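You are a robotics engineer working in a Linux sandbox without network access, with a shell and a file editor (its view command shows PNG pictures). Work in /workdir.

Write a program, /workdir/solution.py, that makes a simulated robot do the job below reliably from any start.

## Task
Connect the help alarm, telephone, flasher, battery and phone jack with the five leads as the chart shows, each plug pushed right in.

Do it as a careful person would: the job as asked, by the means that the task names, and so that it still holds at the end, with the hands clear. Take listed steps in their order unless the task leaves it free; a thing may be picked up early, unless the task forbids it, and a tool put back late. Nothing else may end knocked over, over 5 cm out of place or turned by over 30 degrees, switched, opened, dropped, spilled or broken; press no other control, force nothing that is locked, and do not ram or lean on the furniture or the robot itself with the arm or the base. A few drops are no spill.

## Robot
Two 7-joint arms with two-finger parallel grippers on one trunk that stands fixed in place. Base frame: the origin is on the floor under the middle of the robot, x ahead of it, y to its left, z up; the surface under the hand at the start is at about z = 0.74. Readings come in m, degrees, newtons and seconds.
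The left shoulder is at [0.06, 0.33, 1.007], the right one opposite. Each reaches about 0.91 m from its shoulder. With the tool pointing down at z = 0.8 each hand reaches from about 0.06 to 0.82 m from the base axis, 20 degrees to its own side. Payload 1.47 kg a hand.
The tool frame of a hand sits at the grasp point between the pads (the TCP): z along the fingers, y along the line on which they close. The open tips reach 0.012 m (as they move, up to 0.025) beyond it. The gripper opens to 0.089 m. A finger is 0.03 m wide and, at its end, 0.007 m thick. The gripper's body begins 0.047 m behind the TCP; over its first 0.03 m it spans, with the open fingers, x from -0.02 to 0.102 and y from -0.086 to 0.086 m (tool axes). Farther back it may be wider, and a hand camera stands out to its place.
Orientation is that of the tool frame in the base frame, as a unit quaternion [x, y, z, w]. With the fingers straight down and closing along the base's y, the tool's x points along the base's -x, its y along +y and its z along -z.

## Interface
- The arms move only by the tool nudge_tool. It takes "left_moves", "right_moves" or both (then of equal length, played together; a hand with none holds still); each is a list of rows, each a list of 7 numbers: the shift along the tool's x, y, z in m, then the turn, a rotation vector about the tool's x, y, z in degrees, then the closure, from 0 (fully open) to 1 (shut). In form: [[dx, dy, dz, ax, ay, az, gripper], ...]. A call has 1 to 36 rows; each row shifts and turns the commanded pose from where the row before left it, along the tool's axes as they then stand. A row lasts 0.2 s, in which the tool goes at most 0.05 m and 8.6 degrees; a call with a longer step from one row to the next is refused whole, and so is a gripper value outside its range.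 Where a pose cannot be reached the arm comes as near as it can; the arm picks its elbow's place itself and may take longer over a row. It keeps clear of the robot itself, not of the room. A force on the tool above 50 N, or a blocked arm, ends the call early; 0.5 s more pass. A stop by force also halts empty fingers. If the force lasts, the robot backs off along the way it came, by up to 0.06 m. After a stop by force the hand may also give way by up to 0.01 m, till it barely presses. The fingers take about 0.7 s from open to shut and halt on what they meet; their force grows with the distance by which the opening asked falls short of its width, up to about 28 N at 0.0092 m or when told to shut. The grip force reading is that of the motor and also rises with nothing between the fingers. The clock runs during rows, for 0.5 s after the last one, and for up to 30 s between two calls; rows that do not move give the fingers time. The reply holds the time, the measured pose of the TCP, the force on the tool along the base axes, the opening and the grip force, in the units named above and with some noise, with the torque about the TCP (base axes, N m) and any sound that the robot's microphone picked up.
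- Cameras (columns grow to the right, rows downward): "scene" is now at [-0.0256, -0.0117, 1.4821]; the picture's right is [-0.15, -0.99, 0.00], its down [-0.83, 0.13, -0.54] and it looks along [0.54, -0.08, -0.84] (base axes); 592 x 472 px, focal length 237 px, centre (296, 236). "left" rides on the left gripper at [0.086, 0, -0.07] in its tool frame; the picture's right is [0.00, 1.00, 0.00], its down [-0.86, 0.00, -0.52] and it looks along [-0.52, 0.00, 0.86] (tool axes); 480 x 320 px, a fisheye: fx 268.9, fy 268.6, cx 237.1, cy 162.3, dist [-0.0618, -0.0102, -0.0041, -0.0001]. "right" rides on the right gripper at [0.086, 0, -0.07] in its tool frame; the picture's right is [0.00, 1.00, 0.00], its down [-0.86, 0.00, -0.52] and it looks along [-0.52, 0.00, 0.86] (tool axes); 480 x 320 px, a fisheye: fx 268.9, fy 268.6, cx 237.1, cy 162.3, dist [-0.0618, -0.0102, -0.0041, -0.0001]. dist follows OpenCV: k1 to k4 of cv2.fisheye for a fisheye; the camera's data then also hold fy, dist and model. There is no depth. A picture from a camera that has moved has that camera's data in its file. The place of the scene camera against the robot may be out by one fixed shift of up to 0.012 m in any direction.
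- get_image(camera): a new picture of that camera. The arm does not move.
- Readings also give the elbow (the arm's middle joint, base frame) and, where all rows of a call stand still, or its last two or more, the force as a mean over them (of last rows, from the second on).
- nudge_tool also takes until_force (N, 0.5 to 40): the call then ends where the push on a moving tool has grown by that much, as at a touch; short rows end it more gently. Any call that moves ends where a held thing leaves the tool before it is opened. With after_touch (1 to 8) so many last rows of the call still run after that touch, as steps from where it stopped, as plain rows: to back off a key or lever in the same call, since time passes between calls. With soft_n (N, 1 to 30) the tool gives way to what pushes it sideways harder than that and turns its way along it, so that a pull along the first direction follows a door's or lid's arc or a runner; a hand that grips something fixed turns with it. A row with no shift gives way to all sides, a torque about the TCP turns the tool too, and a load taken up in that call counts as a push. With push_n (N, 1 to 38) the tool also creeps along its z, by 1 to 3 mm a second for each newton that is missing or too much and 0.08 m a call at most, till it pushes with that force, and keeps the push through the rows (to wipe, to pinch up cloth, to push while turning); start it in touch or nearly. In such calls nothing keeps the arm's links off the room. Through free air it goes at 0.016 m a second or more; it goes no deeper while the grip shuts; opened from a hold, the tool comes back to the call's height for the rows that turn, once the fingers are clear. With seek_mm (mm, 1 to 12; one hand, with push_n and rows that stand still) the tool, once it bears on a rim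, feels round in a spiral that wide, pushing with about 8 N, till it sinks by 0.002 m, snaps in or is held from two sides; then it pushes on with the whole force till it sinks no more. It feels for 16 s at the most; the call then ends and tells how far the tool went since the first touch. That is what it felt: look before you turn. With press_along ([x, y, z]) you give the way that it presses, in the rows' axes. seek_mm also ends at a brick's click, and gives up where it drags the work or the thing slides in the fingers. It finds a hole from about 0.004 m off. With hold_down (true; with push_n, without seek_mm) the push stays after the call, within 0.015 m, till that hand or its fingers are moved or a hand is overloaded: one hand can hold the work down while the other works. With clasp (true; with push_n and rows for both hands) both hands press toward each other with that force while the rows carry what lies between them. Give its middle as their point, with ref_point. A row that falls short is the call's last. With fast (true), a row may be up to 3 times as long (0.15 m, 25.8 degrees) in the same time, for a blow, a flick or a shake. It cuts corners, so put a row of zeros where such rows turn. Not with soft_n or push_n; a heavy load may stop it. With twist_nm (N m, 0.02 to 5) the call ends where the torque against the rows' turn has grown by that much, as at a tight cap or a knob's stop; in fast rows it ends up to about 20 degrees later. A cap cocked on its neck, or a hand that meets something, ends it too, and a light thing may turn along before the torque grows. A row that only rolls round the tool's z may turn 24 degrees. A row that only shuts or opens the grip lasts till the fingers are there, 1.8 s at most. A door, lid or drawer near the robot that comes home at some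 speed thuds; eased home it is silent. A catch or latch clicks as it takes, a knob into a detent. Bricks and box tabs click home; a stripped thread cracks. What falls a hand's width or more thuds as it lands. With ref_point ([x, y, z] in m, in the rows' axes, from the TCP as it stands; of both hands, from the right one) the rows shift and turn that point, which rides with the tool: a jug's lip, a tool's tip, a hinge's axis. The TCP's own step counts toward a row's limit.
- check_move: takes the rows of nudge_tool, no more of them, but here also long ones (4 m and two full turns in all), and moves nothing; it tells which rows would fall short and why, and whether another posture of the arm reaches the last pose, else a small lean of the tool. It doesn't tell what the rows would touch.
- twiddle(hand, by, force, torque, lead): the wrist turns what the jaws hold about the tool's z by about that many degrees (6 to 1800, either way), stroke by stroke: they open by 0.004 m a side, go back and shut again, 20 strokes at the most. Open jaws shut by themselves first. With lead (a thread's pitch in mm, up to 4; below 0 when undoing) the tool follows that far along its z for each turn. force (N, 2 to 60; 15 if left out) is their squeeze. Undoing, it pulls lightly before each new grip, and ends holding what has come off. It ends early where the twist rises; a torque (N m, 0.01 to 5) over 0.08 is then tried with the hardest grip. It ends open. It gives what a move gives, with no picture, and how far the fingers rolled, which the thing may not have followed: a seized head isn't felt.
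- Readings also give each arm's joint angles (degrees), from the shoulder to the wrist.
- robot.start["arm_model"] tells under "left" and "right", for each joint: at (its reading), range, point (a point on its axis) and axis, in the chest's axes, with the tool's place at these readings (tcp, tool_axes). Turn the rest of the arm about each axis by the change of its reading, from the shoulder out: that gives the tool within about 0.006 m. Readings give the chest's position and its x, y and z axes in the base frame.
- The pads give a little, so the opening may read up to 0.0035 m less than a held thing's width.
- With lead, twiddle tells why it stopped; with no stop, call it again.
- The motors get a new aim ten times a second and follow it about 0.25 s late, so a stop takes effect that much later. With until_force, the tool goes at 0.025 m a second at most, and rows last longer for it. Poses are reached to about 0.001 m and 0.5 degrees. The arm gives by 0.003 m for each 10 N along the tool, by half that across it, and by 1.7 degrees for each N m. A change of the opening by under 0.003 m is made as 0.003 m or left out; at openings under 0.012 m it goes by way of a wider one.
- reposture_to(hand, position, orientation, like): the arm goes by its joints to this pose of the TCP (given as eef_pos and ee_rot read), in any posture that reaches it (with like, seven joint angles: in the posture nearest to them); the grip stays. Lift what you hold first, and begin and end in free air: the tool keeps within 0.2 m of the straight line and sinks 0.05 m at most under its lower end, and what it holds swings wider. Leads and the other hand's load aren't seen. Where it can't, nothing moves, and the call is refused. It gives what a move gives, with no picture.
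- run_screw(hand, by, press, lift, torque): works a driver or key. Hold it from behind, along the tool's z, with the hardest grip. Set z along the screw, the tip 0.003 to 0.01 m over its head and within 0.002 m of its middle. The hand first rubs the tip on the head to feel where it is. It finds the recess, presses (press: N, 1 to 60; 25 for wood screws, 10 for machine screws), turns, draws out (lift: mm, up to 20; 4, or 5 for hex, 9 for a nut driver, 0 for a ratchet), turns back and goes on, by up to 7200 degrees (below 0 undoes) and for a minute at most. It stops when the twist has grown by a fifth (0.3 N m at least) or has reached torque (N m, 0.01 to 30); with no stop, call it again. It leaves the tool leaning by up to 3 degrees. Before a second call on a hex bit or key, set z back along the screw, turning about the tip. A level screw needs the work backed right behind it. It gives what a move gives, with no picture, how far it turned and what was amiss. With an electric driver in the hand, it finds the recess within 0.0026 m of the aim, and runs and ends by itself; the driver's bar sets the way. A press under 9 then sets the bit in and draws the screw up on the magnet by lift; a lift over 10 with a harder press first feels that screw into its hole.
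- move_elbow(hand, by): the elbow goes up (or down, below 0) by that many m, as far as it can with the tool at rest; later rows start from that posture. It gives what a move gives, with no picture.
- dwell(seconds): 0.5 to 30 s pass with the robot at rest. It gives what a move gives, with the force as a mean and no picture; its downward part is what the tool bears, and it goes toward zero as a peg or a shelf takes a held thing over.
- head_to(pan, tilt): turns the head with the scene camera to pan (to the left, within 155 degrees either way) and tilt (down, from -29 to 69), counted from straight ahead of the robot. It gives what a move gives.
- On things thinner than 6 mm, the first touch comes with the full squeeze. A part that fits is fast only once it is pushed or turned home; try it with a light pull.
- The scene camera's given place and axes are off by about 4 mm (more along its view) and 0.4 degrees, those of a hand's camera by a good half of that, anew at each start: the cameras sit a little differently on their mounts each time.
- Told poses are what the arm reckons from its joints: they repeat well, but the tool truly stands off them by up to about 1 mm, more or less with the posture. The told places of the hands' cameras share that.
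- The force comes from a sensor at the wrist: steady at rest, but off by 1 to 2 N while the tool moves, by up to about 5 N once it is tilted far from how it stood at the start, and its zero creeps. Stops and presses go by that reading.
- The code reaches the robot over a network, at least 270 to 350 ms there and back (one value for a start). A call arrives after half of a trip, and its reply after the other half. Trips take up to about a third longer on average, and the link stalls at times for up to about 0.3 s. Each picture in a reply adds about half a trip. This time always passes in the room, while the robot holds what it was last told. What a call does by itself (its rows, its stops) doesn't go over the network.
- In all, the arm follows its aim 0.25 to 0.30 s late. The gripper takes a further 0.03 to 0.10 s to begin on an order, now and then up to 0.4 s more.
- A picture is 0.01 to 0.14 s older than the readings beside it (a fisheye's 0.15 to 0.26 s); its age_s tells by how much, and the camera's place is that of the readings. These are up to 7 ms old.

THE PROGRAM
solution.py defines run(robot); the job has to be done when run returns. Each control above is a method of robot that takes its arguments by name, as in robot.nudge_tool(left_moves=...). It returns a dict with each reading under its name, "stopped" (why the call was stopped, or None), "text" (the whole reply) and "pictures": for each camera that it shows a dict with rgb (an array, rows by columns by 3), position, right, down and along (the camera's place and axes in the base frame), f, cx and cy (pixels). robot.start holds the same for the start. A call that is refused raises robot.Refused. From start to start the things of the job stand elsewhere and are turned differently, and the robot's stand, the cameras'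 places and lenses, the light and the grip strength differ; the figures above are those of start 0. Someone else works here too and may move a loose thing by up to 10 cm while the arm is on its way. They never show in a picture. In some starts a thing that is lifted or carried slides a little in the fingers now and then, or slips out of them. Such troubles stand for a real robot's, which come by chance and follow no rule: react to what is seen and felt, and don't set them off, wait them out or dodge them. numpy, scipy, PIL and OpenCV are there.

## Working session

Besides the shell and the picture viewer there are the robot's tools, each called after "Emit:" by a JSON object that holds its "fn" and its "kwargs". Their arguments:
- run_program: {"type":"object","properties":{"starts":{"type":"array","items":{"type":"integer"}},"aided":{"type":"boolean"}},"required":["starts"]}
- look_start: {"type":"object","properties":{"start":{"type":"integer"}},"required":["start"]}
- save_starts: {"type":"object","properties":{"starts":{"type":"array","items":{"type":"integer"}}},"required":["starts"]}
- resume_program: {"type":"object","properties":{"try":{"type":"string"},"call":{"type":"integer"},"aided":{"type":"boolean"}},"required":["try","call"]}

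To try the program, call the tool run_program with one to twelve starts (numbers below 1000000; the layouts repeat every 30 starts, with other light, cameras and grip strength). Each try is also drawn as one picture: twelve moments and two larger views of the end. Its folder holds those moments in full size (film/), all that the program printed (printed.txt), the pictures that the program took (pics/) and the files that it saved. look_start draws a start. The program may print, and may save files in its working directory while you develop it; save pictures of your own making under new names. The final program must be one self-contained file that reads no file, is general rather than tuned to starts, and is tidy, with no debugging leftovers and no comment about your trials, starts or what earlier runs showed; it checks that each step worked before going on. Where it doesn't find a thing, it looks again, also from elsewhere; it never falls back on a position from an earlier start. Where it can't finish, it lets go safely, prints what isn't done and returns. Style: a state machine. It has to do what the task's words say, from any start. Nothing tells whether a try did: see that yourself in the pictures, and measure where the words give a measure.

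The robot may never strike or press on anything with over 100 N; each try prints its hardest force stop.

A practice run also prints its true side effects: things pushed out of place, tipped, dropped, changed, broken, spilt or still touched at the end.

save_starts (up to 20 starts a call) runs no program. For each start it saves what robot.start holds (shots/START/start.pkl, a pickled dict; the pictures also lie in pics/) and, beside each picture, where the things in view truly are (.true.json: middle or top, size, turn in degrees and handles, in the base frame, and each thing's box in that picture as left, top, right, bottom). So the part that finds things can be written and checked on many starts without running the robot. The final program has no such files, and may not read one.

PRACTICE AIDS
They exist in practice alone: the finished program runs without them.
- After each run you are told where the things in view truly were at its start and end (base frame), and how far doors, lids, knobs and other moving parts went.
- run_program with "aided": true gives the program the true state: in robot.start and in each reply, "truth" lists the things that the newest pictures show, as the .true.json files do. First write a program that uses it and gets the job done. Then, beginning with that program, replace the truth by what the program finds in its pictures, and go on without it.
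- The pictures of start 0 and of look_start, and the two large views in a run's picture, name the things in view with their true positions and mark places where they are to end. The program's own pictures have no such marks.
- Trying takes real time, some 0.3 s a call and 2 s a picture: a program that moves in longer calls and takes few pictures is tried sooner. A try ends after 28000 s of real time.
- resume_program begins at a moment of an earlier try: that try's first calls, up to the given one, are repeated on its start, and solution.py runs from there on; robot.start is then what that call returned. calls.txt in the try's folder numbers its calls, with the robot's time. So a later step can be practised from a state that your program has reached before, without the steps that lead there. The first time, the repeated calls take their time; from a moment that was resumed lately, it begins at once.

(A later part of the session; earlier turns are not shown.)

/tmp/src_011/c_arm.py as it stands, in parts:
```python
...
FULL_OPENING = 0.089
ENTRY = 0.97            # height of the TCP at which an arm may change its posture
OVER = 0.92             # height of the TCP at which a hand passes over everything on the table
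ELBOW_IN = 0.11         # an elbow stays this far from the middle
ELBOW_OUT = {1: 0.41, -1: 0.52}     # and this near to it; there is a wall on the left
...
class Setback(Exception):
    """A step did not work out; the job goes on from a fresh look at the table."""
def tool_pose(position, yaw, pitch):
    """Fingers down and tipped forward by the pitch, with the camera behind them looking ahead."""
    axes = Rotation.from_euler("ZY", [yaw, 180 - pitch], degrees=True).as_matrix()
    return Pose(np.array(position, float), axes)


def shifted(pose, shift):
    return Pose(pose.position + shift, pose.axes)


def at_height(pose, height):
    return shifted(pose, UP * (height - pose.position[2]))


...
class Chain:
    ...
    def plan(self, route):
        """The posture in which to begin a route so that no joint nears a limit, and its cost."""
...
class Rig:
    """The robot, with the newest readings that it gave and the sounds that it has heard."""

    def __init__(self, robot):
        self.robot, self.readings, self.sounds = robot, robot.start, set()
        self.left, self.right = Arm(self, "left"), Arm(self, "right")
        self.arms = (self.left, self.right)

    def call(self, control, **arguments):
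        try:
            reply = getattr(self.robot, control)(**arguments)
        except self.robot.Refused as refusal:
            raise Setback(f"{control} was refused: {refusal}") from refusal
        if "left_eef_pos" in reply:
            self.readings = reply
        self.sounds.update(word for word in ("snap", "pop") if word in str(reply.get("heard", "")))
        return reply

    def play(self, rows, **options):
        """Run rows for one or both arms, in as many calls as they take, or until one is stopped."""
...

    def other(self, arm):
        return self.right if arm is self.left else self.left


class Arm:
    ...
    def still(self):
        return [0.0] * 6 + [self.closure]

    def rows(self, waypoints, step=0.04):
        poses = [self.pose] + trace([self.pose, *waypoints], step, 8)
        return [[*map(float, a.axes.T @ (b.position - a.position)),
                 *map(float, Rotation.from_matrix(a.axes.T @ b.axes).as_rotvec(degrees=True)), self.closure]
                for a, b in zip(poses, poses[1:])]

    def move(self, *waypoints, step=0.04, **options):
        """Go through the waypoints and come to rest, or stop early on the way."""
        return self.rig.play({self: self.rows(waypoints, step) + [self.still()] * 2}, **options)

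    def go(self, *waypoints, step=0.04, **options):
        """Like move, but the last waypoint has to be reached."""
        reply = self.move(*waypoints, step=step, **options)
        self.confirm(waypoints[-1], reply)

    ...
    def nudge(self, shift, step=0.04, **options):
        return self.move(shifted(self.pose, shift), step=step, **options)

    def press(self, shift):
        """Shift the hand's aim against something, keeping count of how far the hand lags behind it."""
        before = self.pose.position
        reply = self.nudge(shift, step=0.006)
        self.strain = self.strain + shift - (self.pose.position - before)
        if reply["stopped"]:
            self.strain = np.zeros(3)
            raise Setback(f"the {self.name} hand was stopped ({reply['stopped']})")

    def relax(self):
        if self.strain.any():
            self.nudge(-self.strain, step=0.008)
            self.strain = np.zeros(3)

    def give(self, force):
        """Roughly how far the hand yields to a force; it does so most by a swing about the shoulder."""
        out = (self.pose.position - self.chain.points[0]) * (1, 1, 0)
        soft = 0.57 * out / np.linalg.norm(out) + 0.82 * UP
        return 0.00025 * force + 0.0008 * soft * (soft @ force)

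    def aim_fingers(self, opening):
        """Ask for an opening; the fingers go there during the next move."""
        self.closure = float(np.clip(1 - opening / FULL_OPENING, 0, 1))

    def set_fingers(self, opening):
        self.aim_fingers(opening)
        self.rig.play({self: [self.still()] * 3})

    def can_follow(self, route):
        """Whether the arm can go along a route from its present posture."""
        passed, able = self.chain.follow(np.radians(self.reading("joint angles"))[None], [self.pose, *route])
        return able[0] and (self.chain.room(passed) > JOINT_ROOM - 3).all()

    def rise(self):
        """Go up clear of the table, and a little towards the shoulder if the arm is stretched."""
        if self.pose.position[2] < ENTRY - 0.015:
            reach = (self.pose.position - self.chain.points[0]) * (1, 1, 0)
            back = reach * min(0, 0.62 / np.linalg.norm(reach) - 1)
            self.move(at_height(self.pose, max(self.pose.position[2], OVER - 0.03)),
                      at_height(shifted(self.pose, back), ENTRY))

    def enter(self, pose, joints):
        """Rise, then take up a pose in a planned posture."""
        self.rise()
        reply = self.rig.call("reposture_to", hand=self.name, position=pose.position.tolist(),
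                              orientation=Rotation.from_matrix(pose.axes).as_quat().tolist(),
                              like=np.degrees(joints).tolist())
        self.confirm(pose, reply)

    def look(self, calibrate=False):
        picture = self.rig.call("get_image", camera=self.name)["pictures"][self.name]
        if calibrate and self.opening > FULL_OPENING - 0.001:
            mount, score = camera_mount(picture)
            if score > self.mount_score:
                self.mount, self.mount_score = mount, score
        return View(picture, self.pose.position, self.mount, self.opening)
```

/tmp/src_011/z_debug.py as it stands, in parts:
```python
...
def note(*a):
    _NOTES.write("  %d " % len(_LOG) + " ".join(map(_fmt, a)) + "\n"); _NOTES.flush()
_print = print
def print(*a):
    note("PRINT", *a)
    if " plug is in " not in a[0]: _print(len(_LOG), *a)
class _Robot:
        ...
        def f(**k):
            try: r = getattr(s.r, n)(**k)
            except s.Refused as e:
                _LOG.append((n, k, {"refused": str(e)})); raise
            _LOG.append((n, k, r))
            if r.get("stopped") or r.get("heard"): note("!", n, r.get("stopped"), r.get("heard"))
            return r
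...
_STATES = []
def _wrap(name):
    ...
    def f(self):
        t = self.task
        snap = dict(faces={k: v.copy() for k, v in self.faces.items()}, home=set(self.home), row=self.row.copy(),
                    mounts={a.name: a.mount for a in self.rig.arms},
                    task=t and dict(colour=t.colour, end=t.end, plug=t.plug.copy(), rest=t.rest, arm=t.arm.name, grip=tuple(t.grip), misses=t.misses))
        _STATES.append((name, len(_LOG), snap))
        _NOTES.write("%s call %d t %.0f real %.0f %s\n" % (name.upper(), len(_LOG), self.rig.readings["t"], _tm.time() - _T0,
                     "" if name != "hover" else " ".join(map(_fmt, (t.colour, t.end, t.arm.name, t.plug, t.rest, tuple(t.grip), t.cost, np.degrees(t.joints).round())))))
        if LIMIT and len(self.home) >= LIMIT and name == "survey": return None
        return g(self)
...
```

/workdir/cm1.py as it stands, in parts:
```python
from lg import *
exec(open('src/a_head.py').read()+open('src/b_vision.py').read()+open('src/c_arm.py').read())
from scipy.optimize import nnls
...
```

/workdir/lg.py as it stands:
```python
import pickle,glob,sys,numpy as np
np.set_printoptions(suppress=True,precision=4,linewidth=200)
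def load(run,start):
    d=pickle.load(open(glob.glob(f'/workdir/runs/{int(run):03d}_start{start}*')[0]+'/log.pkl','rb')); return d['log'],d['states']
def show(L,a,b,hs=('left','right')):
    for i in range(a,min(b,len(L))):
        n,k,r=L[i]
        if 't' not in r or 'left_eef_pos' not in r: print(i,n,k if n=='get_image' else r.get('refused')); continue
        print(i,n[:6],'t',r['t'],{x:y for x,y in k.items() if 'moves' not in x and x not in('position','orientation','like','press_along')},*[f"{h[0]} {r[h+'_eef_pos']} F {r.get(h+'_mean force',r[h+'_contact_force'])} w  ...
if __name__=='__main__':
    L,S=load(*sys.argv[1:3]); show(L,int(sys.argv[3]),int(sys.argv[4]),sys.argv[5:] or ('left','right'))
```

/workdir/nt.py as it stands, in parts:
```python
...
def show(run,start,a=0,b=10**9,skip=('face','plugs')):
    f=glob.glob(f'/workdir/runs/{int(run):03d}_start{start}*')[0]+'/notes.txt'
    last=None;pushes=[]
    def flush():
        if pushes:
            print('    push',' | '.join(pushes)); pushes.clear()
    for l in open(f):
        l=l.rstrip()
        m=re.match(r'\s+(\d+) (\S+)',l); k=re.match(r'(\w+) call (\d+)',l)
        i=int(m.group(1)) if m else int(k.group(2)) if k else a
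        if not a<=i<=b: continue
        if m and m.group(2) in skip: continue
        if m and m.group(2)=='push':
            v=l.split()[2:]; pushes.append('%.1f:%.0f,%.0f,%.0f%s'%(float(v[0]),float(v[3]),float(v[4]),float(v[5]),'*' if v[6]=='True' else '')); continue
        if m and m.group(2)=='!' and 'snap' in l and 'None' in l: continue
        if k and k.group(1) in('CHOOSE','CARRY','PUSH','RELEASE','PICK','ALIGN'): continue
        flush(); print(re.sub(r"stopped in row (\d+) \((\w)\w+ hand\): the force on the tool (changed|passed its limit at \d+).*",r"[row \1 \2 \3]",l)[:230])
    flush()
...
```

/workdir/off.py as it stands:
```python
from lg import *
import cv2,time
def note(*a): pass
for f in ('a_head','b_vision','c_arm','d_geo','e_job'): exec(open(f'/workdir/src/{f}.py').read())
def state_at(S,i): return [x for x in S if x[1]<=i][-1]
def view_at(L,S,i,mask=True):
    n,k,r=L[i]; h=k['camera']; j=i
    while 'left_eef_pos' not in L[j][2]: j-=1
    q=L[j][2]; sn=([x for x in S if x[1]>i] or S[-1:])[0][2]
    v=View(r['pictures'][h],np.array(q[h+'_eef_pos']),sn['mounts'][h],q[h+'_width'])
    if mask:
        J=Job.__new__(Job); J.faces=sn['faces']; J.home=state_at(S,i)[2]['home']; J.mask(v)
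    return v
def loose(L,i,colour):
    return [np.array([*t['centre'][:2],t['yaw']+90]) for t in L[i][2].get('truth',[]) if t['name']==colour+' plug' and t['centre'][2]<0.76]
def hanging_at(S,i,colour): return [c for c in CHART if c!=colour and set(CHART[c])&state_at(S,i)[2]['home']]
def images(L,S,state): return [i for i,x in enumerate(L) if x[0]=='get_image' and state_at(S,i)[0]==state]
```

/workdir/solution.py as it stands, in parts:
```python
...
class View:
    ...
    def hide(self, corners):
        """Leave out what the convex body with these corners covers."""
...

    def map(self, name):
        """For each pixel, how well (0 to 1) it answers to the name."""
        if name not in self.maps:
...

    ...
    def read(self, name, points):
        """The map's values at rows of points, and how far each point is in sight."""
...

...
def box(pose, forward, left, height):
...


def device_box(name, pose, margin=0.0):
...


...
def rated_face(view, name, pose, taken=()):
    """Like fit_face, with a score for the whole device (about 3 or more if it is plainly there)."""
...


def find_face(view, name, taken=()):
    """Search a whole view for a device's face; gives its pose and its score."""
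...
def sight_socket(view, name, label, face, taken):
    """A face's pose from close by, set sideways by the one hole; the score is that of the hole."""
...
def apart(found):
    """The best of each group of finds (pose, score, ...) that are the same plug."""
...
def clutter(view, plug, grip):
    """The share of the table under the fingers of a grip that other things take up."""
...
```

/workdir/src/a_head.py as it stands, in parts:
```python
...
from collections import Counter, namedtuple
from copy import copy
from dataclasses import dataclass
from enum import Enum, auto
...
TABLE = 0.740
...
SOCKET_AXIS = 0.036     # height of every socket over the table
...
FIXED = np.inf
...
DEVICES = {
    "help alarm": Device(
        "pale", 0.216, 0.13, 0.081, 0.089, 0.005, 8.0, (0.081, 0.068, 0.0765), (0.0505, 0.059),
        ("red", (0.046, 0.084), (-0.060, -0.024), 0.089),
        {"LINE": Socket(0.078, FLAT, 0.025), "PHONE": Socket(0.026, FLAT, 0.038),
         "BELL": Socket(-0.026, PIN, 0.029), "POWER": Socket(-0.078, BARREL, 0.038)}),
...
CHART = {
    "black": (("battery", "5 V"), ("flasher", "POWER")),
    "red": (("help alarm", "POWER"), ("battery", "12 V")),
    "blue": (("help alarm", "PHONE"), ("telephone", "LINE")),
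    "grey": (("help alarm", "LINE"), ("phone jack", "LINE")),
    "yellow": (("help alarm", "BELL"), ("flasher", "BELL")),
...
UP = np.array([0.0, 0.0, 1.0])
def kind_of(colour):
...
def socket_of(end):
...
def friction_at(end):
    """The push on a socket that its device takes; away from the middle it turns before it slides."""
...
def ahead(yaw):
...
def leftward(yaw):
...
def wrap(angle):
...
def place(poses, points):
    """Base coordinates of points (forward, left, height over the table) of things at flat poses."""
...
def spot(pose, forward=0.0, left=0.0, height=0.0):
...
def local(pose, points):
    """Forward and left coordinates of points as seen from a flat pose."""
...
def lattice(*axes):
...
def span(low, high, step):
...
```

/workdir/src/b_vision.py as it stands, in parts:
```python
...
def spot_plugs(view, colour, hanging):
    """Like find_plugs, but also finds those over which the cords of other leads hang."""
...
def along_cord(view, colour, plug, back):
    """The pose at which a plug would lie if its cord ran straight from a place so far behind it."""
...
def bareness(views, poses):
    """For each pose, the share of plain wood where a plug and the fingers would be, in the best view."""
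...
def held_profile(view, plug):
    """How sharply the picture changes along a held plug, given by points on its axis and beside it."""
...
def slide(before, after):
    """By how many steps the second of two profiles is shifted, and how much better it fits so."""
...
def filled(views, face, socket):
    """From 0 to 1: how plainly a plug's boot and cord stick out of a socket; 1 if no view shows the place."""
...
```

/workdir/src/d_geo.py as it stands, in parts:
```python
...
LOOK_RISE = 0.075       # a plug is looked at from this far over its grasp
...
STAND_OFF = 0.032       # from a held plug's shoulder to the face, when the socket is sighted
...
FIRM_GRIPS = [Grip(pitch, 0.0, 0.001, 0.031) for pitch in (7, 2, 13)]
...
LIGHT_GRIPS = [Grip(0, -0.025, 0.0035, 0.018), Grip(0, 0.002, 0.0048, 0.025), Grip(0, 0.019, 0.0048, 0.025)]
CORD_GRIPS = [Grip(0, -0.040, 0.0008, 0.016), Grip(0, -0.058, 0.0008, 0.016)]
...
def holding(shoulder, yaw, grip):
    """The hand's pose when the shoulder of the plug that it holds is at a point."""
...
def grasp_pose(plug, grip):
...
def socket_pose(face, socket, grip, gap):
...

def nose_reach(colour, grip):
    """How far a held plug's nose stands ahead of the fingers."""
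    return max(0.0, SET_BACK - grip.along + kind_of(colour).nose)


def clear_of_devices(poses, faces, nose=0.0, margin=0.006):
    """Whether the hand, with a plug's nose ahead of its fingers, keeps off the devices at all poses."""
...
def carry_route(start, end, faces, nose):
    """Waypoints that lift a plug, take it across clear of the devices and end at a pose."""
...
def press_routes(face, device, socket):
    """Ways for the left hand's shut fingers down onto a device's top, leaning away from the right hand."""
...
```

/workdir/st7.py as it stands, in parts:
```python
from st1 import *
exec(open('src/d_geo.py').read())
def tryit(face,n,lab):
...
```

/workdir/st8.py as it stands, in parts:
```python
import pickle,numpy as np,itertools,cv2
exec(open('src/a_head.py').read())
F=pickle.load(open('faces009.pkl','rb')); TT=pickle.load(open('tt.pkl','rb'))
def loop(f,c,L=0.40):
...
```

```bash
cd /workdir && python3 - <<'E'
p='src/c_arm.py'; s=open(p).read()
old=s[s.index('    def press(self, shift):'):s.index('    def relax(self):')]
new='''    def press(self, shift, step=0.004):
        """Shift the hand's aim against something; says whether the arm has strength to spare."""
        before = self.pose.position
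        stopped = self.nudge(shift, step=step)["stopped"]
        self.strain = np.zeros(3) if stopped else self.strain + shift - (self.pose.position - before)
        return not stopped and np.linalg.norm(self.strain) < MOST_STRAIN

'''
s=s.replace(old,new)
s=s.replace('''ELBOW_IN = 0.11 ''','''MOST_STRAIN = 0.030     # how far a pressing hand may lag behind its aim
ELBOW_IN = 0.11 ''')
s=s.replace('''    def look(self, calibrate=False):''','''    def retire(self):
        """Go back in front of the arm's own shoulder, if there is a way."""
        pose = tool_pose((0.38, self.side * 0.27, ENTRY + 0.06), 0, 0)
        with suppress(Setback):
            self.enter(pose, self.chain.plan([pose])[0])

    def look(self, calibrate=False):''')
s=s.replace('''        self.sounds.update(word for word in ("snap", "pop") if word in str(reply.get("heard", "")))
''','''        self.snapped |= "snap" in str(reply.get("heard", ""))
''')
s=s.replace("self.robot, self.readings, self.sounds = robot, robot.start, set()","self.robot, self.readings, self.snapped = robot, robot.start, False")
s=s.replace('"""The robot, with the newest readings that it gave and the sounds that it has heard."""','"""The robot, with the newest readings that it gave and whether it has heard a plug snap in."""')
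s=s.replace('''    def other(self, arm):''','''    def in_turn(self):
        """The arms in the order in which they can go back to their own sides."""
        return sorted(self.arms, key=lambda arm: arm.side * arm.pose.position[1])

    def other(self, arm):''')
open(p,'w').write(s)
p='src/a_head.py'; s=open(p).read()
s=s.replace("from copy import copy\n","from contextlib import suppress\nfrom copy import copy\n")
open(p,'w').write(s)
p='src/d_geo.py'; s=open(p).read()
s=s.replace('''def nose_reach(colour, grip):''','''def held_points(pose, grip):
    """Rows of points across a held plug, in half millimetres from its cord to its nose."""
    level = holding(np.zeros(3), 0, grip)
    points = lattice(span(-0.048, 0.020, 0.0005), span(-0.006, 0.006, 0.001), [0]).reshape(-1, 13, 3)
    return pose.position + (points - level.position) @ level.axes @ pose.axes.T


def nose_reach(colour, grip):''')
open(p,'w').write(s)
E
cat > src/e_job.py <<'E'


# --------------------------------------------------------------------------- the job

PLAIN_FACE = 2.9        # scores from which a face, a plug and a socket's hole count as found
PLAIN_PLUG = 0.62
PLAIN_HOLE = 0.45
GUARD = 4.0             # N at which a move near the things is stopped
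TRIES = 14              # setbacks and detours after which a lead is given up

# Where the hands look from: forward and to the side of the row's middle, and the height.
VIEWPOINTS = [(-0.17, 0.19, 0.26), (-0.22, 0.29, 0.26), (-0.12, 0.13, 0.24), (-0.27, 0.16, 0.28)]
# Where the nose is tried (left, up) after it has met the socket's rim so many times.
SEARCH = np.array([(0, 0), (0, 1.5), (0, -1.5), (1.5, 0), (-1.5, 0)]) / 1000


class State(Enum):
    SURVEY = auto()     # find the devices and the loose plugs, and check the seated ones
    CHOOSE = auto()     # the next plug, its hand and its way
    HOVER = auto()      # look at the plug from close by
    PICK = auto()
    CARRY = auto()
    LAY = auto()        # put the plug down at a better place
    ALIGN = auto()      # sight the socket through the fingers
    PUSH = auto()       # one short step into the socket
    HOLD = auto()       # the other hand holds the device down
    BACK_OFF = auto()   # the nose has missed the hole
    REGRIP = auto()     # the plug is stuck part of the way in
    SEAT = auto()       # it has snapped in; push it against its stop
    RELEASE = auto()
    RECOVER = auto()    # after a setback: put down what is held and clear the hands
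    FINISH = auto()


@dataclass
class Task:
    """One plug's move: into the socket at one end of its lead, or first to a resting place."""
    colour: str
    end: tuple
    plug: np.ndarray
    rest: np.ndarray
    arm: Arm
    grip: Grip
    joints: np.ndarray
    cost: float
    held: bool = False
    raised: float = 0.0             # how much higher than planned the hand took the plug
    profile: np.ndarray = None      # how the plug then looked between the fingers
    mouth: Pose = None              # the hand's pose with the nose at the socket's mouth
    zero: np.ndarray = None         # the force reading before the nose touches
    peak: float = 0.0               # the hardest push before the snap
    misses: int = 0
    regrips: int = 0
    helped: bool = False

    @property
    def kind(self):
        return kind_of(self.colour)


class Job:
    def __init__(self, robot):
        self.rig = Rig(robot)
        self.row = np.array([0.63, 0.0, 0.0])       # the middle of the devices' fronts; straight ahead at first
        self.faces, self.plugs, self.views = {}, {}, []
        self.home = set()                           # the sockets that have their plugs
        self.doubtful = set()                       # those of them whose plugs were not heard to snap in
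        self.tries = Counter()                      # for each lead, and for each hand and grip used on it
        self.task = self.helper = self.hemmed = None

    def run(self):
        state = State.SURVEY
        while state is not None:
            try:
                state = getattr(self, state.name.lower())()
            except Setback as setback:
                print(f"{state.name}: {setback}")
                self.count_try()
                if state is State.FINISH:
                    break
                state = State.RECOVER if self.tries[None] < TRIES else State.FINISH
        self.report()

    def count_try(self):
        task = self.task
        self.tries.update([task.colour, (task.colour, task.arm), (task.colour, task.grip)] if task else [None])

    def open_ends(self, colour):
        return [end for end in CHART[colour] if end not in self.home]

    def taken(self, name):
        return [label for device, label in self.home if device == name]

    def hanging(self, colour):
        """The other leads whose cords hang from sockets."""
        return [other for other in CHART if other != colour and len(self.open_ends(other)) < 2]

    def leads_to_do(self):
        """The leads that are not done or given up; one that is half done comes first."""
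        leads = [colour for colour in CHART if self.open_ends(colour) and self.tries[colour] < TRIES]
        return sorted(leads, key=lambda colour: (self.tries[colour] // 7, len(self.open_ends(colour))))

    # ---- SURVEY

    def survey(self):
        self.task, self.hemmed, self.views = None, None, []
        for viewpoint in VIEWPOINTS:
            self.look_round(*viewpoint)
            lost = self.locate_devices()
            if not lost:
                self.check_sockets()
                self.locate_plugs()
                if all(len(self.plugs[c]) == len(self.open_ends(c)) for c in self.leads_to_do()[:1]):
                    break
        if lost:
            raise Setback(f"the {lost[0]} was not found")
        return State.CHOOSE

    def look_round(self, forward, side, height):
        """Both hands look at the devices' fronts and then straight down at the table."""
        poses = {}
        for arm in self.rig.in_turn():
            own = [tool_pose(spot(self.row, forward, arm.side * side, height), self.row[2], pitch) for pitch in (20, 0)]
            arm.rise()
            arm.aim_fingers(FULL_OPENING)
            if not (arm.can_follow(own) and np.linalg.norm(arm.pose.position - own[0].position) < 0.05):
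                joints, cost = arm.chain.plan(own)
                if np.isinf(cost):
                    continue
                arm.enter(own[0], joints)
            poses[arm] = own
        for turn in range(2 if poses else 0):
            self.rig.play({arm: arm.rows([own[turn]]) + [arm.still()] * 3 for arm, own in poses.items()})
            self.views += [arm.look(calibrate=not self.home and turn == 0) for arm in poses]

    def locate_devices(self):
        """Fit each device where it was, or else search for it; gives the names of those not found."""
        lost = []
        for name in DEVICES:
            taken = self.taken(name)
            views = [view for view in self.views if view.axes[2, 2] > -0.75]
            finds = [rated_face(view, name, self.faces[name], taken) for view in views if name in self.faces]
            if not any(score >= PLAIN_FACE for _, score in finds):
                finds += [find_face(view, name, taken) for view in views]
            face, score = max(finds, key=lambda find: find[1], default=(None, 0))
            note("face", name, face, score, [f[1] for f in finds])
            if score >= PLAIN_FACE or (name in self.faces and score >= 0.7 * PLAIN_FACE):
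                self.faces[name] = face
                for view in views:
                    view.hide(device_box(name, face))
            else:
                lost.append(name)
        if not lost:
            ends = np.array([self.faces["phone jack"], self.faces["flasher"]])
            across = ends[0] - ends[1]
            self.row = np.array([*ends.mean(0)[:2], np.degrees(np.arctan2(-across[0], across[1]))])
        return lost

    def check_sockets(self):
        for end in sorted(self.home):
            if filled(self.views, self.faces[end[0]], socket_of(end)) < 0.45:
                print(f"SURVEY: there is no plug in {end[1]} of the {end[0]} any more")
                self.home.remove(end)
                self.doubtful.discard(end)

    def mask(self, view):
        """Leave the devices and the plugs in them out of a view."""
        for name, face in self.faces.items():
            view.hide(device_box(name, face, 0.002))
        for end in self.home:
            side = socket_of(end).side
            view.hide(box(self.faces[end[0]], [-0.036, 0], [side - 0.009, side + 0.009], [0.028, 0.044]))
        return view

    def locate_plugs(self):
        finds = [(pose, score, colour) for view in map(self.mask, self.views) for colour in CHART
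                 if self.open_ends(colour) for pose, score in spot_plugs(view, colour, self.hanging(colour))]
        finds = [find for find in apart(finds) if find[1] >= PLAIN_PLUG]
        note("plugs", finds)
        self.plugs = {colour: [pose for pose, _, own in finds if own == colour][:len(self.open_ends(colour))]
                      for colour in CHART}

    # ---- CHOOSE

    def choose(self):
        for colour in self.leads_to_do():
            self.task = self.next_move(colour)
            if self.task:
                return State.HOVER
            print(f"CHOOSE: no way is seen for the {colour} lead")
            self.tries[colour] += 4
        return State.SURVEY if self.leads_to_do() else State.FINISH

    def next_move(self, colour):
        """The best move for a lead: its left plug belongs in its left socket, so that it gets no loop."""
        ends = sorted(self.open_ends(colour), key=lambda end: local(self.row, self.socket_place(end))[1])
        plugs = sorted(self.plugs[colour], key=lambda plug: local(self.row, plug)[1])
        pairs = list(zip(plugs, ends)) if len(plugs) == len(ends) else [(p, e) for p in plugs for e in ends]
        pairs.sort(key=lambda pair: np.linalg.norm(pair[0][:2] - self.socket_place(pair[1])[:2]))
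        firm = sorted(FIRM_GRIPS, key=lambda grip: self.tries[colour, grip] // 3)
        for plug, end in pairs:
            hemmed = plug is self.hemmed
            task = None if hemmed else self.plan_move(colour, end, plug, None, firm)
            task = task or self.plan_relay(colour, end, plug, ([] if hemmed else firm) + LIGHT_GRIPS[:1])
            if task:
                return task
        return None

    def socket_place(self, end):
        return spot(self.faces[end[0]], 0, socket_of(end).side, SOCKET_AXIS)

    def may_need_helper(self, end):
        """A round plug cannot bear down on a loose device, so the left hand may have to."""
        return DEVICES[end[0]].friction != FIXED and not socket_of(end).kind.keyed

    def goal_pose(self, end, rest, grip, gap=STAND_OFF):
        return socket_pose(self.faces[end[0]], socket_of(end), grip, gap) if rest is None else grasp_pose(rest, grip)

    def whole_route(self, colour, end, plug, rest, grip):
        """The hand's way down to a plug and on to its goal, if it keeps off the devices."""
        start = grasp_pose(plug, grip)
        way = carry_route(start, self.goal_pose(end, rest, grip), self.faces, nose_reach(colour, grip))
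        if way and clear_of_devices([start], self.faces, margin=0.003):
            return [start, *way, self.goal_pose(end, rest, grip, -0.01)]
        return None

    def plan_move(self, colour, end, plug, rest, grips):
        """The easiest way to take a plug to its socket or to a resting place, if there is one."""
        arms = [self.rig.right] if rest is None and self.may_need_helper(end) else self.rig.arms
        for grip in grips:
            route = self.whole_route(colour, end, plug, rest, grip)
            if route:
                tasks = [Task(colour, end, plug, rest, arm, grip, *arm.chain.plan([at_height(route[0], ENTRY), *route]))
                         for arm in arms]
                side = local(self.row, route[-1].position)[1]
                task = min(tasks, key=lambda task: task.cost - 4 * task.arm.side * side + self.tries[colour, task.arm] // 3)
                if np.isfinite(task.cost):
                    return task
        return None

    def resting_places(self, colour, end, near):
        """Places on the table within the lead's reach: first the bare ones near a point and the socket."""
        face, side = self.faces[end[0]], socket_of(end).side
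        moves = lattice(span(-0.25, -0.07, 0.02), side + span(-0.20, 0.20, 0.02), [-28, 0, 28])
        rests = np.column_stack([place(face, moves)[:, :2], face[2] + moves[:, 2]])
        bare = bareness(self.views, rests)
        cost = np.linalg.norm(rests[:, :2] - near[:2], axis=1) + np.hypot(moves[:, 0], moves[:, 1] - side) * 1.3 \
            + np.abs(moves[:, 2]) * 0.002 + 8 * np.maximum(0.99 - bare, 0)
        usable = (bare > 0.85) & (np.abs(local(self.row, rests)[:, 1]) < 0.42)
        for other in set(CHART[colour]) & self.home:
            usable &= np.linalg.norm(rests[:, :2] - self.socket_place(other)[:2], axis=1) < 0.29
        return rests[usable][np.argsort(cost[usable])]

    def plan_relay(self, colour, end, plug, grips):
        """A move to a bare place from which the plug can be taken to its socket in one go."""
        for rest in self.resting_places(colour, end, plug)[self.tries[colour]:][:150]:
            onward = self.plan_move(colour, end, rest, None, FIRM_GRIPS[:1])
            leeway = onward and all(self.plan_move(colour, end, rest + (0, 0, turn), None, FIRM_GRIPS)
                                    for turn in (-7, 7))
            task = leeway and self.plan_move(colour, end, plug, rest, grips)
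            if task:
                return task
        return None

    # ---- HOVER, PICK, CARRY, LAY

    def make_room(self, arm, points):
        """Take the other hand aside if it is near any of the points."""
        other = self.rig.other(arm)
        needed = max(other.side * local(self.row, point)[1] for point in points) + 0.25
        if other.side * local(self.row, other.pose.position)[1] < needed - 0.01:
            for forward in (-0.17, -0.12, -0.22):
                pose = tool_pose(spot(self.row, forward, other.side * min(needed, 0.40), 0.28), self.row[2], 0)
                joints, cost = other.chain.plan([pose])
                if np.isfinite(cost):
                    return other.enter(pose, joints)

    def hover(self):
        task, arm, hanging = self.task, self.task.arm, self.hanging(self.task.colour)
        grasp = grasp_pose(task.plug, task.grip)
        self.make_room(arm, [grasp.position, self.goal_pose(task.end, task.rest, task.grip).position])
        arm.enter(at_height(grasp, ENTRY), task.joints)
        arm.aim_fingers(task.grip.opening)
        arm.go(at_height(grasp, OVER - 0.02))
        for _ in range(3):
            arm.go(shifted(grasp_pose(task.plug, task.grip), LOOK_RISE * UP), until_force=GUARD)
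            view = self.mask(arm.look())
            finds = [pose for pose, score in spot_plugs(view, task.colour, hanging)
                     if score >= PLAIN_PLUG - 0.1 and np.linalg.norm(pose[:2] - task.plug[:2]) < 0.025
                     and abs(wrap(pose[2] - task.plug[2])) < 30]
            if not finds:
                raise Setback(f"the {task.colour} plug is no longer where it was seen")
            change = finds[0] - task.plug
            task.plug[:] = finds[0]
            note("hover", change, clutter(view, task.plug, task.grip, hanging))
            if np.linalg.norm(change[:2]) < 0.008 and abs(wrap(change[2])) < 10:
                break
        if task.grip not in FIRM_GRIPS:
            self.find_light_hold(view, hanging)
        elif clutter(view, task.plug, task.grip, hanging) > 0.022 + 0.0012 * self.tries[task.colour] ** 2:
            self.hemmed = task.plug
            return State.CHOOSE
        return State.PICK

    def find_light_hold(self, view, hanging):
        """Settle on the part of the plug or its cord that is least hemmed in."""
        task = self.task
        holds = [(task.plug, grip) for grip in LIGHT_GRIPS] \
            + [(along_cord(view, task.colour, task.plug, 0.006 - grip.along), grip) for grip in CORD_GRIPS]
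        holds.sort(key=lambda hold: clutter(view, *hold, hanging) + 0.7 * abs(hold[1].along)
                   + 0.06 * self.tries[task.colour, hold[1]])
        note("holds", [(hold[1].along, clutter(view, *hold, hanging)) for hold in holds])
        for plug, grip in holds:
            route = self.whole_route(task.colour, task.end, plug, task.rest, grip)
            if route and task.arm.can_follow(route):
                task.plug, task.grip = plug, grip
                task.arm.aim_fingers(grip.opening)
                task.arm.go(shifted(route[0], LOOK_RISE * UP), step=0.015)
                return
        raise Setback(f"the {task.colour} plug is out of reach")

    def pick(self):
        task, arm = self.task, self.task.arm
        grasp = grasp_pose(task.plug, task.grip)
        arm.go(shifted(grasp, 0.015 * UP), until_force=GUARD + 1)
        arm.move(grasp, step=0.0025, until_force=GUARD)
        task.raised = arm.pose.position[2] - grasp.position[2]
        if task.raised > 0.002:
            raise Setback(f"something lies beside the {task.colour} plug")
        arm.set_fingers(0)
        self.check_grip()
        task.held, task.profile = True, held_profile(arm.look(), held_points(arm.pose, task.grip))
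        return State.CARRY

    def check_grip(self):
        task, opening = self.task, self.task.arm.opening
        if task.grip in FIRM_GRIPS:
            right = abs(opening - task.kind.width) < 0.0012
        else:
            right = 0.0012 < opening < 0.024
        if not right:
            task.held &= opening > 0.0012
            raise Setback(f"the fingers do not hold the {task.colour} plug alone ({opening:.4f} m)")

    def carry(self):
        task, arm = self.task, self.task.arm
        arm.nudge(0.008 * UP, step=0.008)
        if task.grip not in FIRM_GRIPS:
            arm.nudge(-0.035 * ahead(task.plug[2]), until_force=GUARD + 2)
        goal = shifted(self.goal_pose(task.end, task.rest, task.grip), task.raised * UP)
        route = carry_route(arm.pose, goal, self.faces, nose_reach(task.colour, task.grip))
        if route is None:
            raise Setback("there is no way past the devices")
        arm.go(*(route if task.rest is None else route[:-1]), until_force=GUARD + 2)
        self.check_grip()
        return State.ALIGN if task.rest is None else State.LAY

    def lay(self):
        self.put_down()
        self.count_try()
        return State.SURVEY

    def put_down(self):
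        task, arm = self.task, self.task.arm
        down = at_height(arm.pose, grasp_pose(task.plug, task.grip).position[2] + task.raised + 0.001)
        if not arm.move(shifted(down, 0.012 * UP), until_force=GUARD)["stopped"]:
            arm.move(down, step=0.0025, until_force=GUARD - 1)
        self.let_go()

    def let_go(self):
        arm = self.task.arm
        arm.set_fingers(arm.opening + 0.011)
        self.task.held = False
        arm.nudge(0.06 * UP, step=0.02)

    # ---- ALIGN, PUSH, HOLD, BACK_OFF, REGRIP, SEAT, RELEASE

    def sighting_pose(self, gap=STAND_OFF):
        task = self.task
        left, up = SEARCH[task.misses]
        return shifted(self.goal_pose(task.end, None, task.grip, gap),
                       left * leftward(self.faces[task.end[0]][2]) + (up + task.raised + 0.0004) * UP)

    def align(self):
        task, arm, name = self.task, self.task.arm, self.task.end[0]
        for _ in range(4):
            view = arm.look()
            face, score = sight_socket(view, name, task.end[1], self.faces[name], self.taken(name))
            note("align", face - self.faces[name], score, slide(task.profile, held_profile(view, held_points(arm.pose, task.grip))))
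            if score < PLAIN_HOLE:
                raise Setback(f"{task.end[1]} of the {name} is no longer where it was seen")
            self.faces[name] = face
            if np.linalg.norm(self.sighting_pose().position - arm.pose.position) < 0.004:
                break
            arm.go(self.sighting_pose(), until_force=GUARD)
        self.check_grip()
        steps, gain = slide(task.profile, held_profile(view, held_points(arm.pose, task.grip)))
        if abs(steps) >= 3 and gain > 0.07 and self.tries[task.colour] < TRIES / 2:
            raise Setback(f"the {task.colour} plug has slid in the fingers")
        task.mouth, task.zero, task.peak = self.sighting_pose(task.kind.nose), arm.force, 0.0
        arm.go(self.sighting_pose(task.kind.nose + 0.003), step=0.006)
        self.rig.snapped = False
        return State.PUSH

    def socket_axes(self):
        yaw = self.faces[self.task.end[0]][2]
        return np.array([ahead(yaw), leftward(yaw), UP])

    def load(self):
        """How hard the plug is pushed in, is pushed to the left by its socket, and bears down."""
        return self.socket_axes() @ (self.task.arm.force - self.task.zero) * (-1, 1, 1)

    def offset(self):
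        """How far the nose is past the socket's mouth, to the left of it and over it."""
        return self.socket_axes() @ (self.task.arm.pose.position - self.task.mouth.position)

    def step_in(self):
        """Push a little further, giving way sideways and bearing down so that the device does not slide."""
        task, (push, side, down), offset = self.task, self.load(), self.offset()
        note("push", *(1000 * offset), push, side, down, self.rig.snapped)
        if offset[0] < 0 and push < 1:
            return task.arm.press(((0.002, 0, 0) - offset) @ self.socket_axes(), step=0.002)
        wanted = push + (11 if offset[0] > task.kind.nose + 0.004 else 6) - friction_at(task.end)
        most = 0 if self.helper or offset[0] < 0.002 or push < 2.5 else 21 if task.kind.keyed else 5
        step = (0.002 if offset[0] < 0.003 or push > 30 else 0.003, 0.00015 * side,
                np.clip(0.00035 * (down - np.clip(wanted, 0, most)), -0.0025, 0.001))
        return task.arm.press(step @ self.socket_axes())

    def push(self):
        task, (push, _, down), (depth, _, height) = self.task, self.load(), self.offset()
        if self.rig.snapped:
            return State.SEAT
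        task.peak = max(task.peak, push)
        if (depth < 0.002 and push > 7) or height < -0.003 or (depth > 0.009 and task.peak < 1.5):
            return State.BACK_OFF
        sliding = push > friction_at(task.end) + down - 1 or depth > task.kind.nose + 0.003
        if sliding and depth > 0.004 and self.may_need_helper(task.end) and not task.helped:
            return State.HOLD
        if (push < 34 + 2 * task.regrips and depth < task.kind.nose + 0.011 and self.step_in()) or self.rig.snapped:
            return State.PUSH
        return State.REGRIP if depth > 0.006 else State.BACK_OFF

    def hold(self):
        name, self.task.helped = self.task.end[0], True
        for route in press_routes(self.faces[name], DEVICES[name], socket_of(self.task.end)):
            joints, cost = self.rig.left.chain.plan(route)
            with suppress(Setback):
                if np.isfinite(cost) and self.press_down(name, route, joints):
                    return State.PUSH
            self.lift_helper()
        print(f"HOLD: the left hand found no hold on the {name}")
        return State.PUSH

    def press_down(self, name, route, joints):
        """The left hand's finger tips press straight down on a device, and draw it a little towards the plug."""
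        self.rig.left.enter(route[0], joints)
        self.helper = helper = self.rig.left
        helper.aim_fingers(0)
        helper.go(route[1], shifted(route[2], 0.005 * UP), step=0.025)
        zero = helper.force
        wanted = min(23, 38 - friction_at(self.task.end)) * UP + 4 * ahead(self.faces[name][2])
        helper.press(-0.008 * UP, step=0.0014)
        for _ in range(6):
            missing = wanted - (helper.force - zero)
            note("hold", helper.force - zero, 1000 * (helper.pose.position - route[2].position), 1000 * helper.strain)
            if np.linalg.norm(missing) < 4 or np.linalg.norm(helper.pose.position - route[2].position) > 0.012:
                break
            if not helper.press(-0.8 * helper.give(missing), step=0.005):
                break
        return (helper.force - zero)[2] > 0.7 * wanted[2]

    def lift_helper(self):
        if self.helper:
            helper, self.helper = self.helper, None
            helper.relax()
            over = shifted(helper.pose, 0.05 * UP)
            helper.move(over, at_height(shifted(over, -0.09 * over.axes[:, 2]), ENTRY))

    def back_off(self):
        task, (depth, _, _) = self.task, self.offset()
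        note("push", *(1000 * self.offset()), *self.load(), False)
        task.arm.relax()
        task.arm.nudge(-(STAND_OFF - task.kind.nose + depth) * self.socket_axes()[0], step=0.006)
        if depth > 0.005 or task.misses + 1 == len(SEARCH):
            raise Setback(f"the {task.colour} plug did not find its socket")
        task.misses += 1
        return State.ALIGN

    def regrip(self):
        """Let the plug set itself straight in the socket, and take it anew."""
        task, arm, inward = self.task, self.task.arm, self.socket_axes()[0]
        note("push", *(1000 * self.offset()), *self.load(), False)
        arm.relax()
        task.regrips += 1
        if task.regrips == 3:
            self.doubtful.add(task.end)
            return State.RELEASE
        arm.set_fingers(arm.opening + 0.008)
        task.held = False
        arm.move(at_height(shifted(arm.pose, -0.002 * inward), task.mouth.position[2]))
        task.mouth, task.zero = shifted(arm.pose, -(task.kind.nose - 0.003) * inward), arm.force
        arm.set_fingers(0)
        self.check_grip()
        return State.PUSH

    def seat(self):
        for _ in range(3):
            depth = self.offset()[0]
            strong = self.step_in()
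            if not strong or self.offset()[0] < depth + 0.0007 or self.load()[0] > self.task.peak + 4:
                break
        note("push", *(1000 * self.offset()), *self.load(), True)
        self.task.arm.relax()
        return State.RELEASE

    def release(self):
        self.let_go()
        self.lift_helper()
        self.home.add(self.task.end)
        print(f"the {self.task.colour} plug is in {self.task.end[1]} of the {self.task.end[0]}")
        return State.SURVEY

    # ---- RECOVER, FINISH

    def recover(self):
        task = self.task
        self.lift_helper()
        if task and task.held:
            task.held = False
            for rest in [*self.resting_places(task.colour, task.end, task.arm.pose.position)[:60], task.plug]:
                goal = grasp_pose(rest, task.grip)
                route = carry_route(task.arm.pose, goal, self.faces, nose_reach(task.colour, task.grip))
                if route and task.arm.can_follow(route):
                    task.arm.move(*route[:-1], until_force=GUARD + 3)
                    break
            self.put_down()
        elif task and task.arm.pose.position[2] < TABLE + 0.08:
            self.let_go()
        elif not task:
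            for arm in self.rig.in_turn():
                arm.retire()
        return State.SURVEY

    def finish(self):
        for arm in self.rig.arms:
            arm.rise()

    def report(self):
        for colour, ends in CHART.items():
            for end in ends:
                if end not in self.home:
                    print(f"not done: the {colour} lead is not in {end[1]} of the {end[0]}")
                elif end in self.doubtful:
                    print(f"in doubt: the {colour} plug did not snap into {end[1]} of the {end[0]}")


def run(robot):
    Job(robot).run()
E
python3 - <<'E'
p='/workdir/src/z_debug.py'; s=open(p).read()
s=s.replace('''        _STATES.append((name, len(_LOG), snap))
''','''        if name == "push" and _STATES[-1][0] == "push": return g(self)
        _STATES.append((name, len(_LOG), snap))
''')
s=s.replace('''if " plug is in " not in a[0]: _print(len(_LOG), *a)''','''if " plug is in " not in a[0]: _print(len(_LOG), a[0][:70])''')
open(p,'w').write(s)
E
sed -i "s/'RELEASE','PICK','ALIGN')/'RELEASE','PICK','ALIGN','SEAT')/" nt.py; ./build.sh 0; python3 -m pyflakes solution.py 2>/dev/null | head; python3 pic.py 11 34:163,164,166,167
```

```text
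1553 solution.py
```

View /workdir/v/a.png

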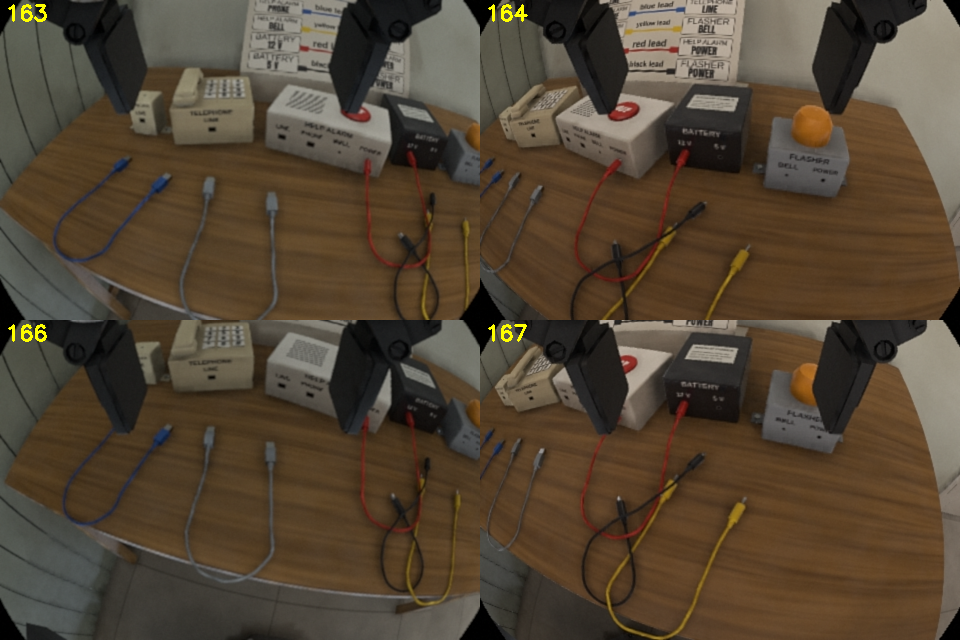

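```bash
cd /workdir && grep -E "^  (41|81|1[12][0-9]|13[0-9]|141|168|207) face" runs/011_start34/notes.txt | cut -c1-150 | tail -42; python3 - <<'E'
from off import *
L,S=load(11,34)
for n,i,sn in S:
    if n=='choose': print(i,sn['row'])
E
```

```text
  41 face help alarm [ 0.6608  0.0056 -6.86  ] 3.50 [3.32 3.50]
  41 face battery [ 0.6321 -0.1891 -5.54  ] 3.60 [3.18 3.60]
  41 face flasher [ 0.5936 -0.3457 -7.2   ] 3.28 [1.86 3.28]
  41 face telephone [0.6605 0.2171 8.92  ] 3.68 [3.68 3.42]
  41 face phone jack [ 0.6818  0.3687 -6.64  ] 3.63 [3.63 2.43]
  81 face help alarm [  0.6533   0.0086 -10.2   ] 3.48 [3.29 3.48]
  81 face battery [ 0.6322 -0.1889 -5.54  ] 3.57 [3.19 3.57]
  81 face flasher [ 0.5938 -0.3454 -7.32  ] 3.38 [1.90 3.38]
  81 face telephone [0.6605 0.2175 9.16  ] 3.70 [3.70 3.41]
  81 face phone jack [ 0.6818  0.3687 -7.22  ] 3.61 [3.61 2.46]
  120 face help alarm [  0.6263   0.019  -17.92  ] 3.23 [1.75 1.77 3.23 3.19]
  120 face battery [ 0.6322 -0.1892 -5.78  ] 3.66 [3.00 3.66]
  120 face flasher [ 0.594  -0.3455 -7.14  ] 3.41 [1.91 3.41]
  120 face telephone [0.6606 0.217  8.62  ] 3.65 [3.65 3.38]
  120 face phone jack [ 0.6818  0.3686 -7.22  ] 3.63 [3.63 2.42]
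  128 face help alarm [  0.6288   0.0169 -18.04  ] 3.13 [1.17 1.18 2.93 3.13]
  128 face battery [ 0.6317 -0.189  -4.54  ] 3.47 [0.79 1.15 2.76 3.47]
  128 face flasher [ 0.5931 -0.346  -6.96  ] 3.58 [1.06 1.25 0.58 3.58]
  128 face telephone [0.6593 0.2178 8.98  ] 3.44 [1.15 1.06 3.44 3.28]
  128 face phone jack [ 0.6806  0.369  -6.2   ] 3.71 [1.73 1.14 3.71 1.03]
  133 face help alarm [  0.6292   0.0176 -18.04  ] 3.29 [1.17 1.18 1.17 1.17 3.29]
  133 face battery [ 0.6318 -0.1893 -5.14  ] 3.67 [0.84 1.14 0.88 1.12 3.67]
  133 face flasher [ 0.5942 -0.3456 -7.5   ] 3.51 [1.06 1.33 0.53 1.54 3.51]
  133 face telephone [0.6631 0.2177 8.74  ] 3.55 [1.16 1.06 1.07 1.15 3.55]
  133 face phone jack [  0.5266   0.0964 -71.04  ] 2.53 [1.76 1.11 1.76 0.70 2.10 2.36 2.53 2.45 2.45 2.47]
  141 face help alarm [  0.6248   0.0175 -17.86  ] 3.04 [0.91 1.09 0.72 1.17 1.12 3.04 2.50]
  141 face battery [ 0.6318 -0.1895 -5.02  ] 3.34 [0.79 1.14 0.86 1.12 1.09 2.64 3.34]
  141 face flasher [ 0.5936 -0.3468 -6.9   ] 3.52 [1.06 1.24 0.53 1.60 1.33 3.26 3.52]
  141 face telephone [0.663  0.2163 8.32  ] 3.22 [1.15 1.01 1.15 0.53 0.92 3.08 3.22]
  141 face phone jack [ 0.5232  0.2708 50.86  ] 2.50 [1.28 0.47 1.61 0.12 0.15 1.96 2.01 2.36 2.13 2.45 2.21 2.43 2.37 2.50]
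  168 face help alarm [  0.6292   0.0173 -18.04  ] 3.07 [2.99 3.07]
  168 face battery [ 0.6321 -0.1898 -5.02  ] 3.50 [3.37 3.50]
  168 face flasher [ 0.594 -0.346 -6.96 ] 3.62 [3.03 3.62]
  168 face telephone [0.6588 0.2167 9.62  ] 3.40 [3.40 3.27]
  168 face phone jack [ 0.6801  0.3672 -6.84  ] 3.41 [2.35 2.62 3.41 2.63]
  207 face help alarm [  0.6262   0.0191 -18.04  ] 3.22 [3.22 3.17]
  207 face battery [ 0.632  -0.1888 -5.14  ] 3.63 [3.03 3.63]
  207 face flasher [ 0.5936 -0.3453 -7.26  ] 3.20 [1.85 3.20]
  207 face telephone [0.6604 0.2173 8.9   ] 3.67 [3.67 3.31]
  207 face phone jack [ 0.6816  0.3686 -7.42  ] 3.63 [3.63 2.49]
9 [ 0.6381  0.0115 -6.9875]
41 [ 0.6377  0.0115 -7.0399]
81 [ 0.6378  0.0117 -7.0239]
141 [ 0.5584 -0.038   6.5061]
146 [ 0.5584 -0.038   6.5061]
168 [ 0.6371  0.0106 -6.8842]
207 [ 0.6376  0.0117 -7.0255]
240 [ 0.6379  0.0115 -7.016 ]
245 [ 0.6379  0.0115 -7.016 ]
```

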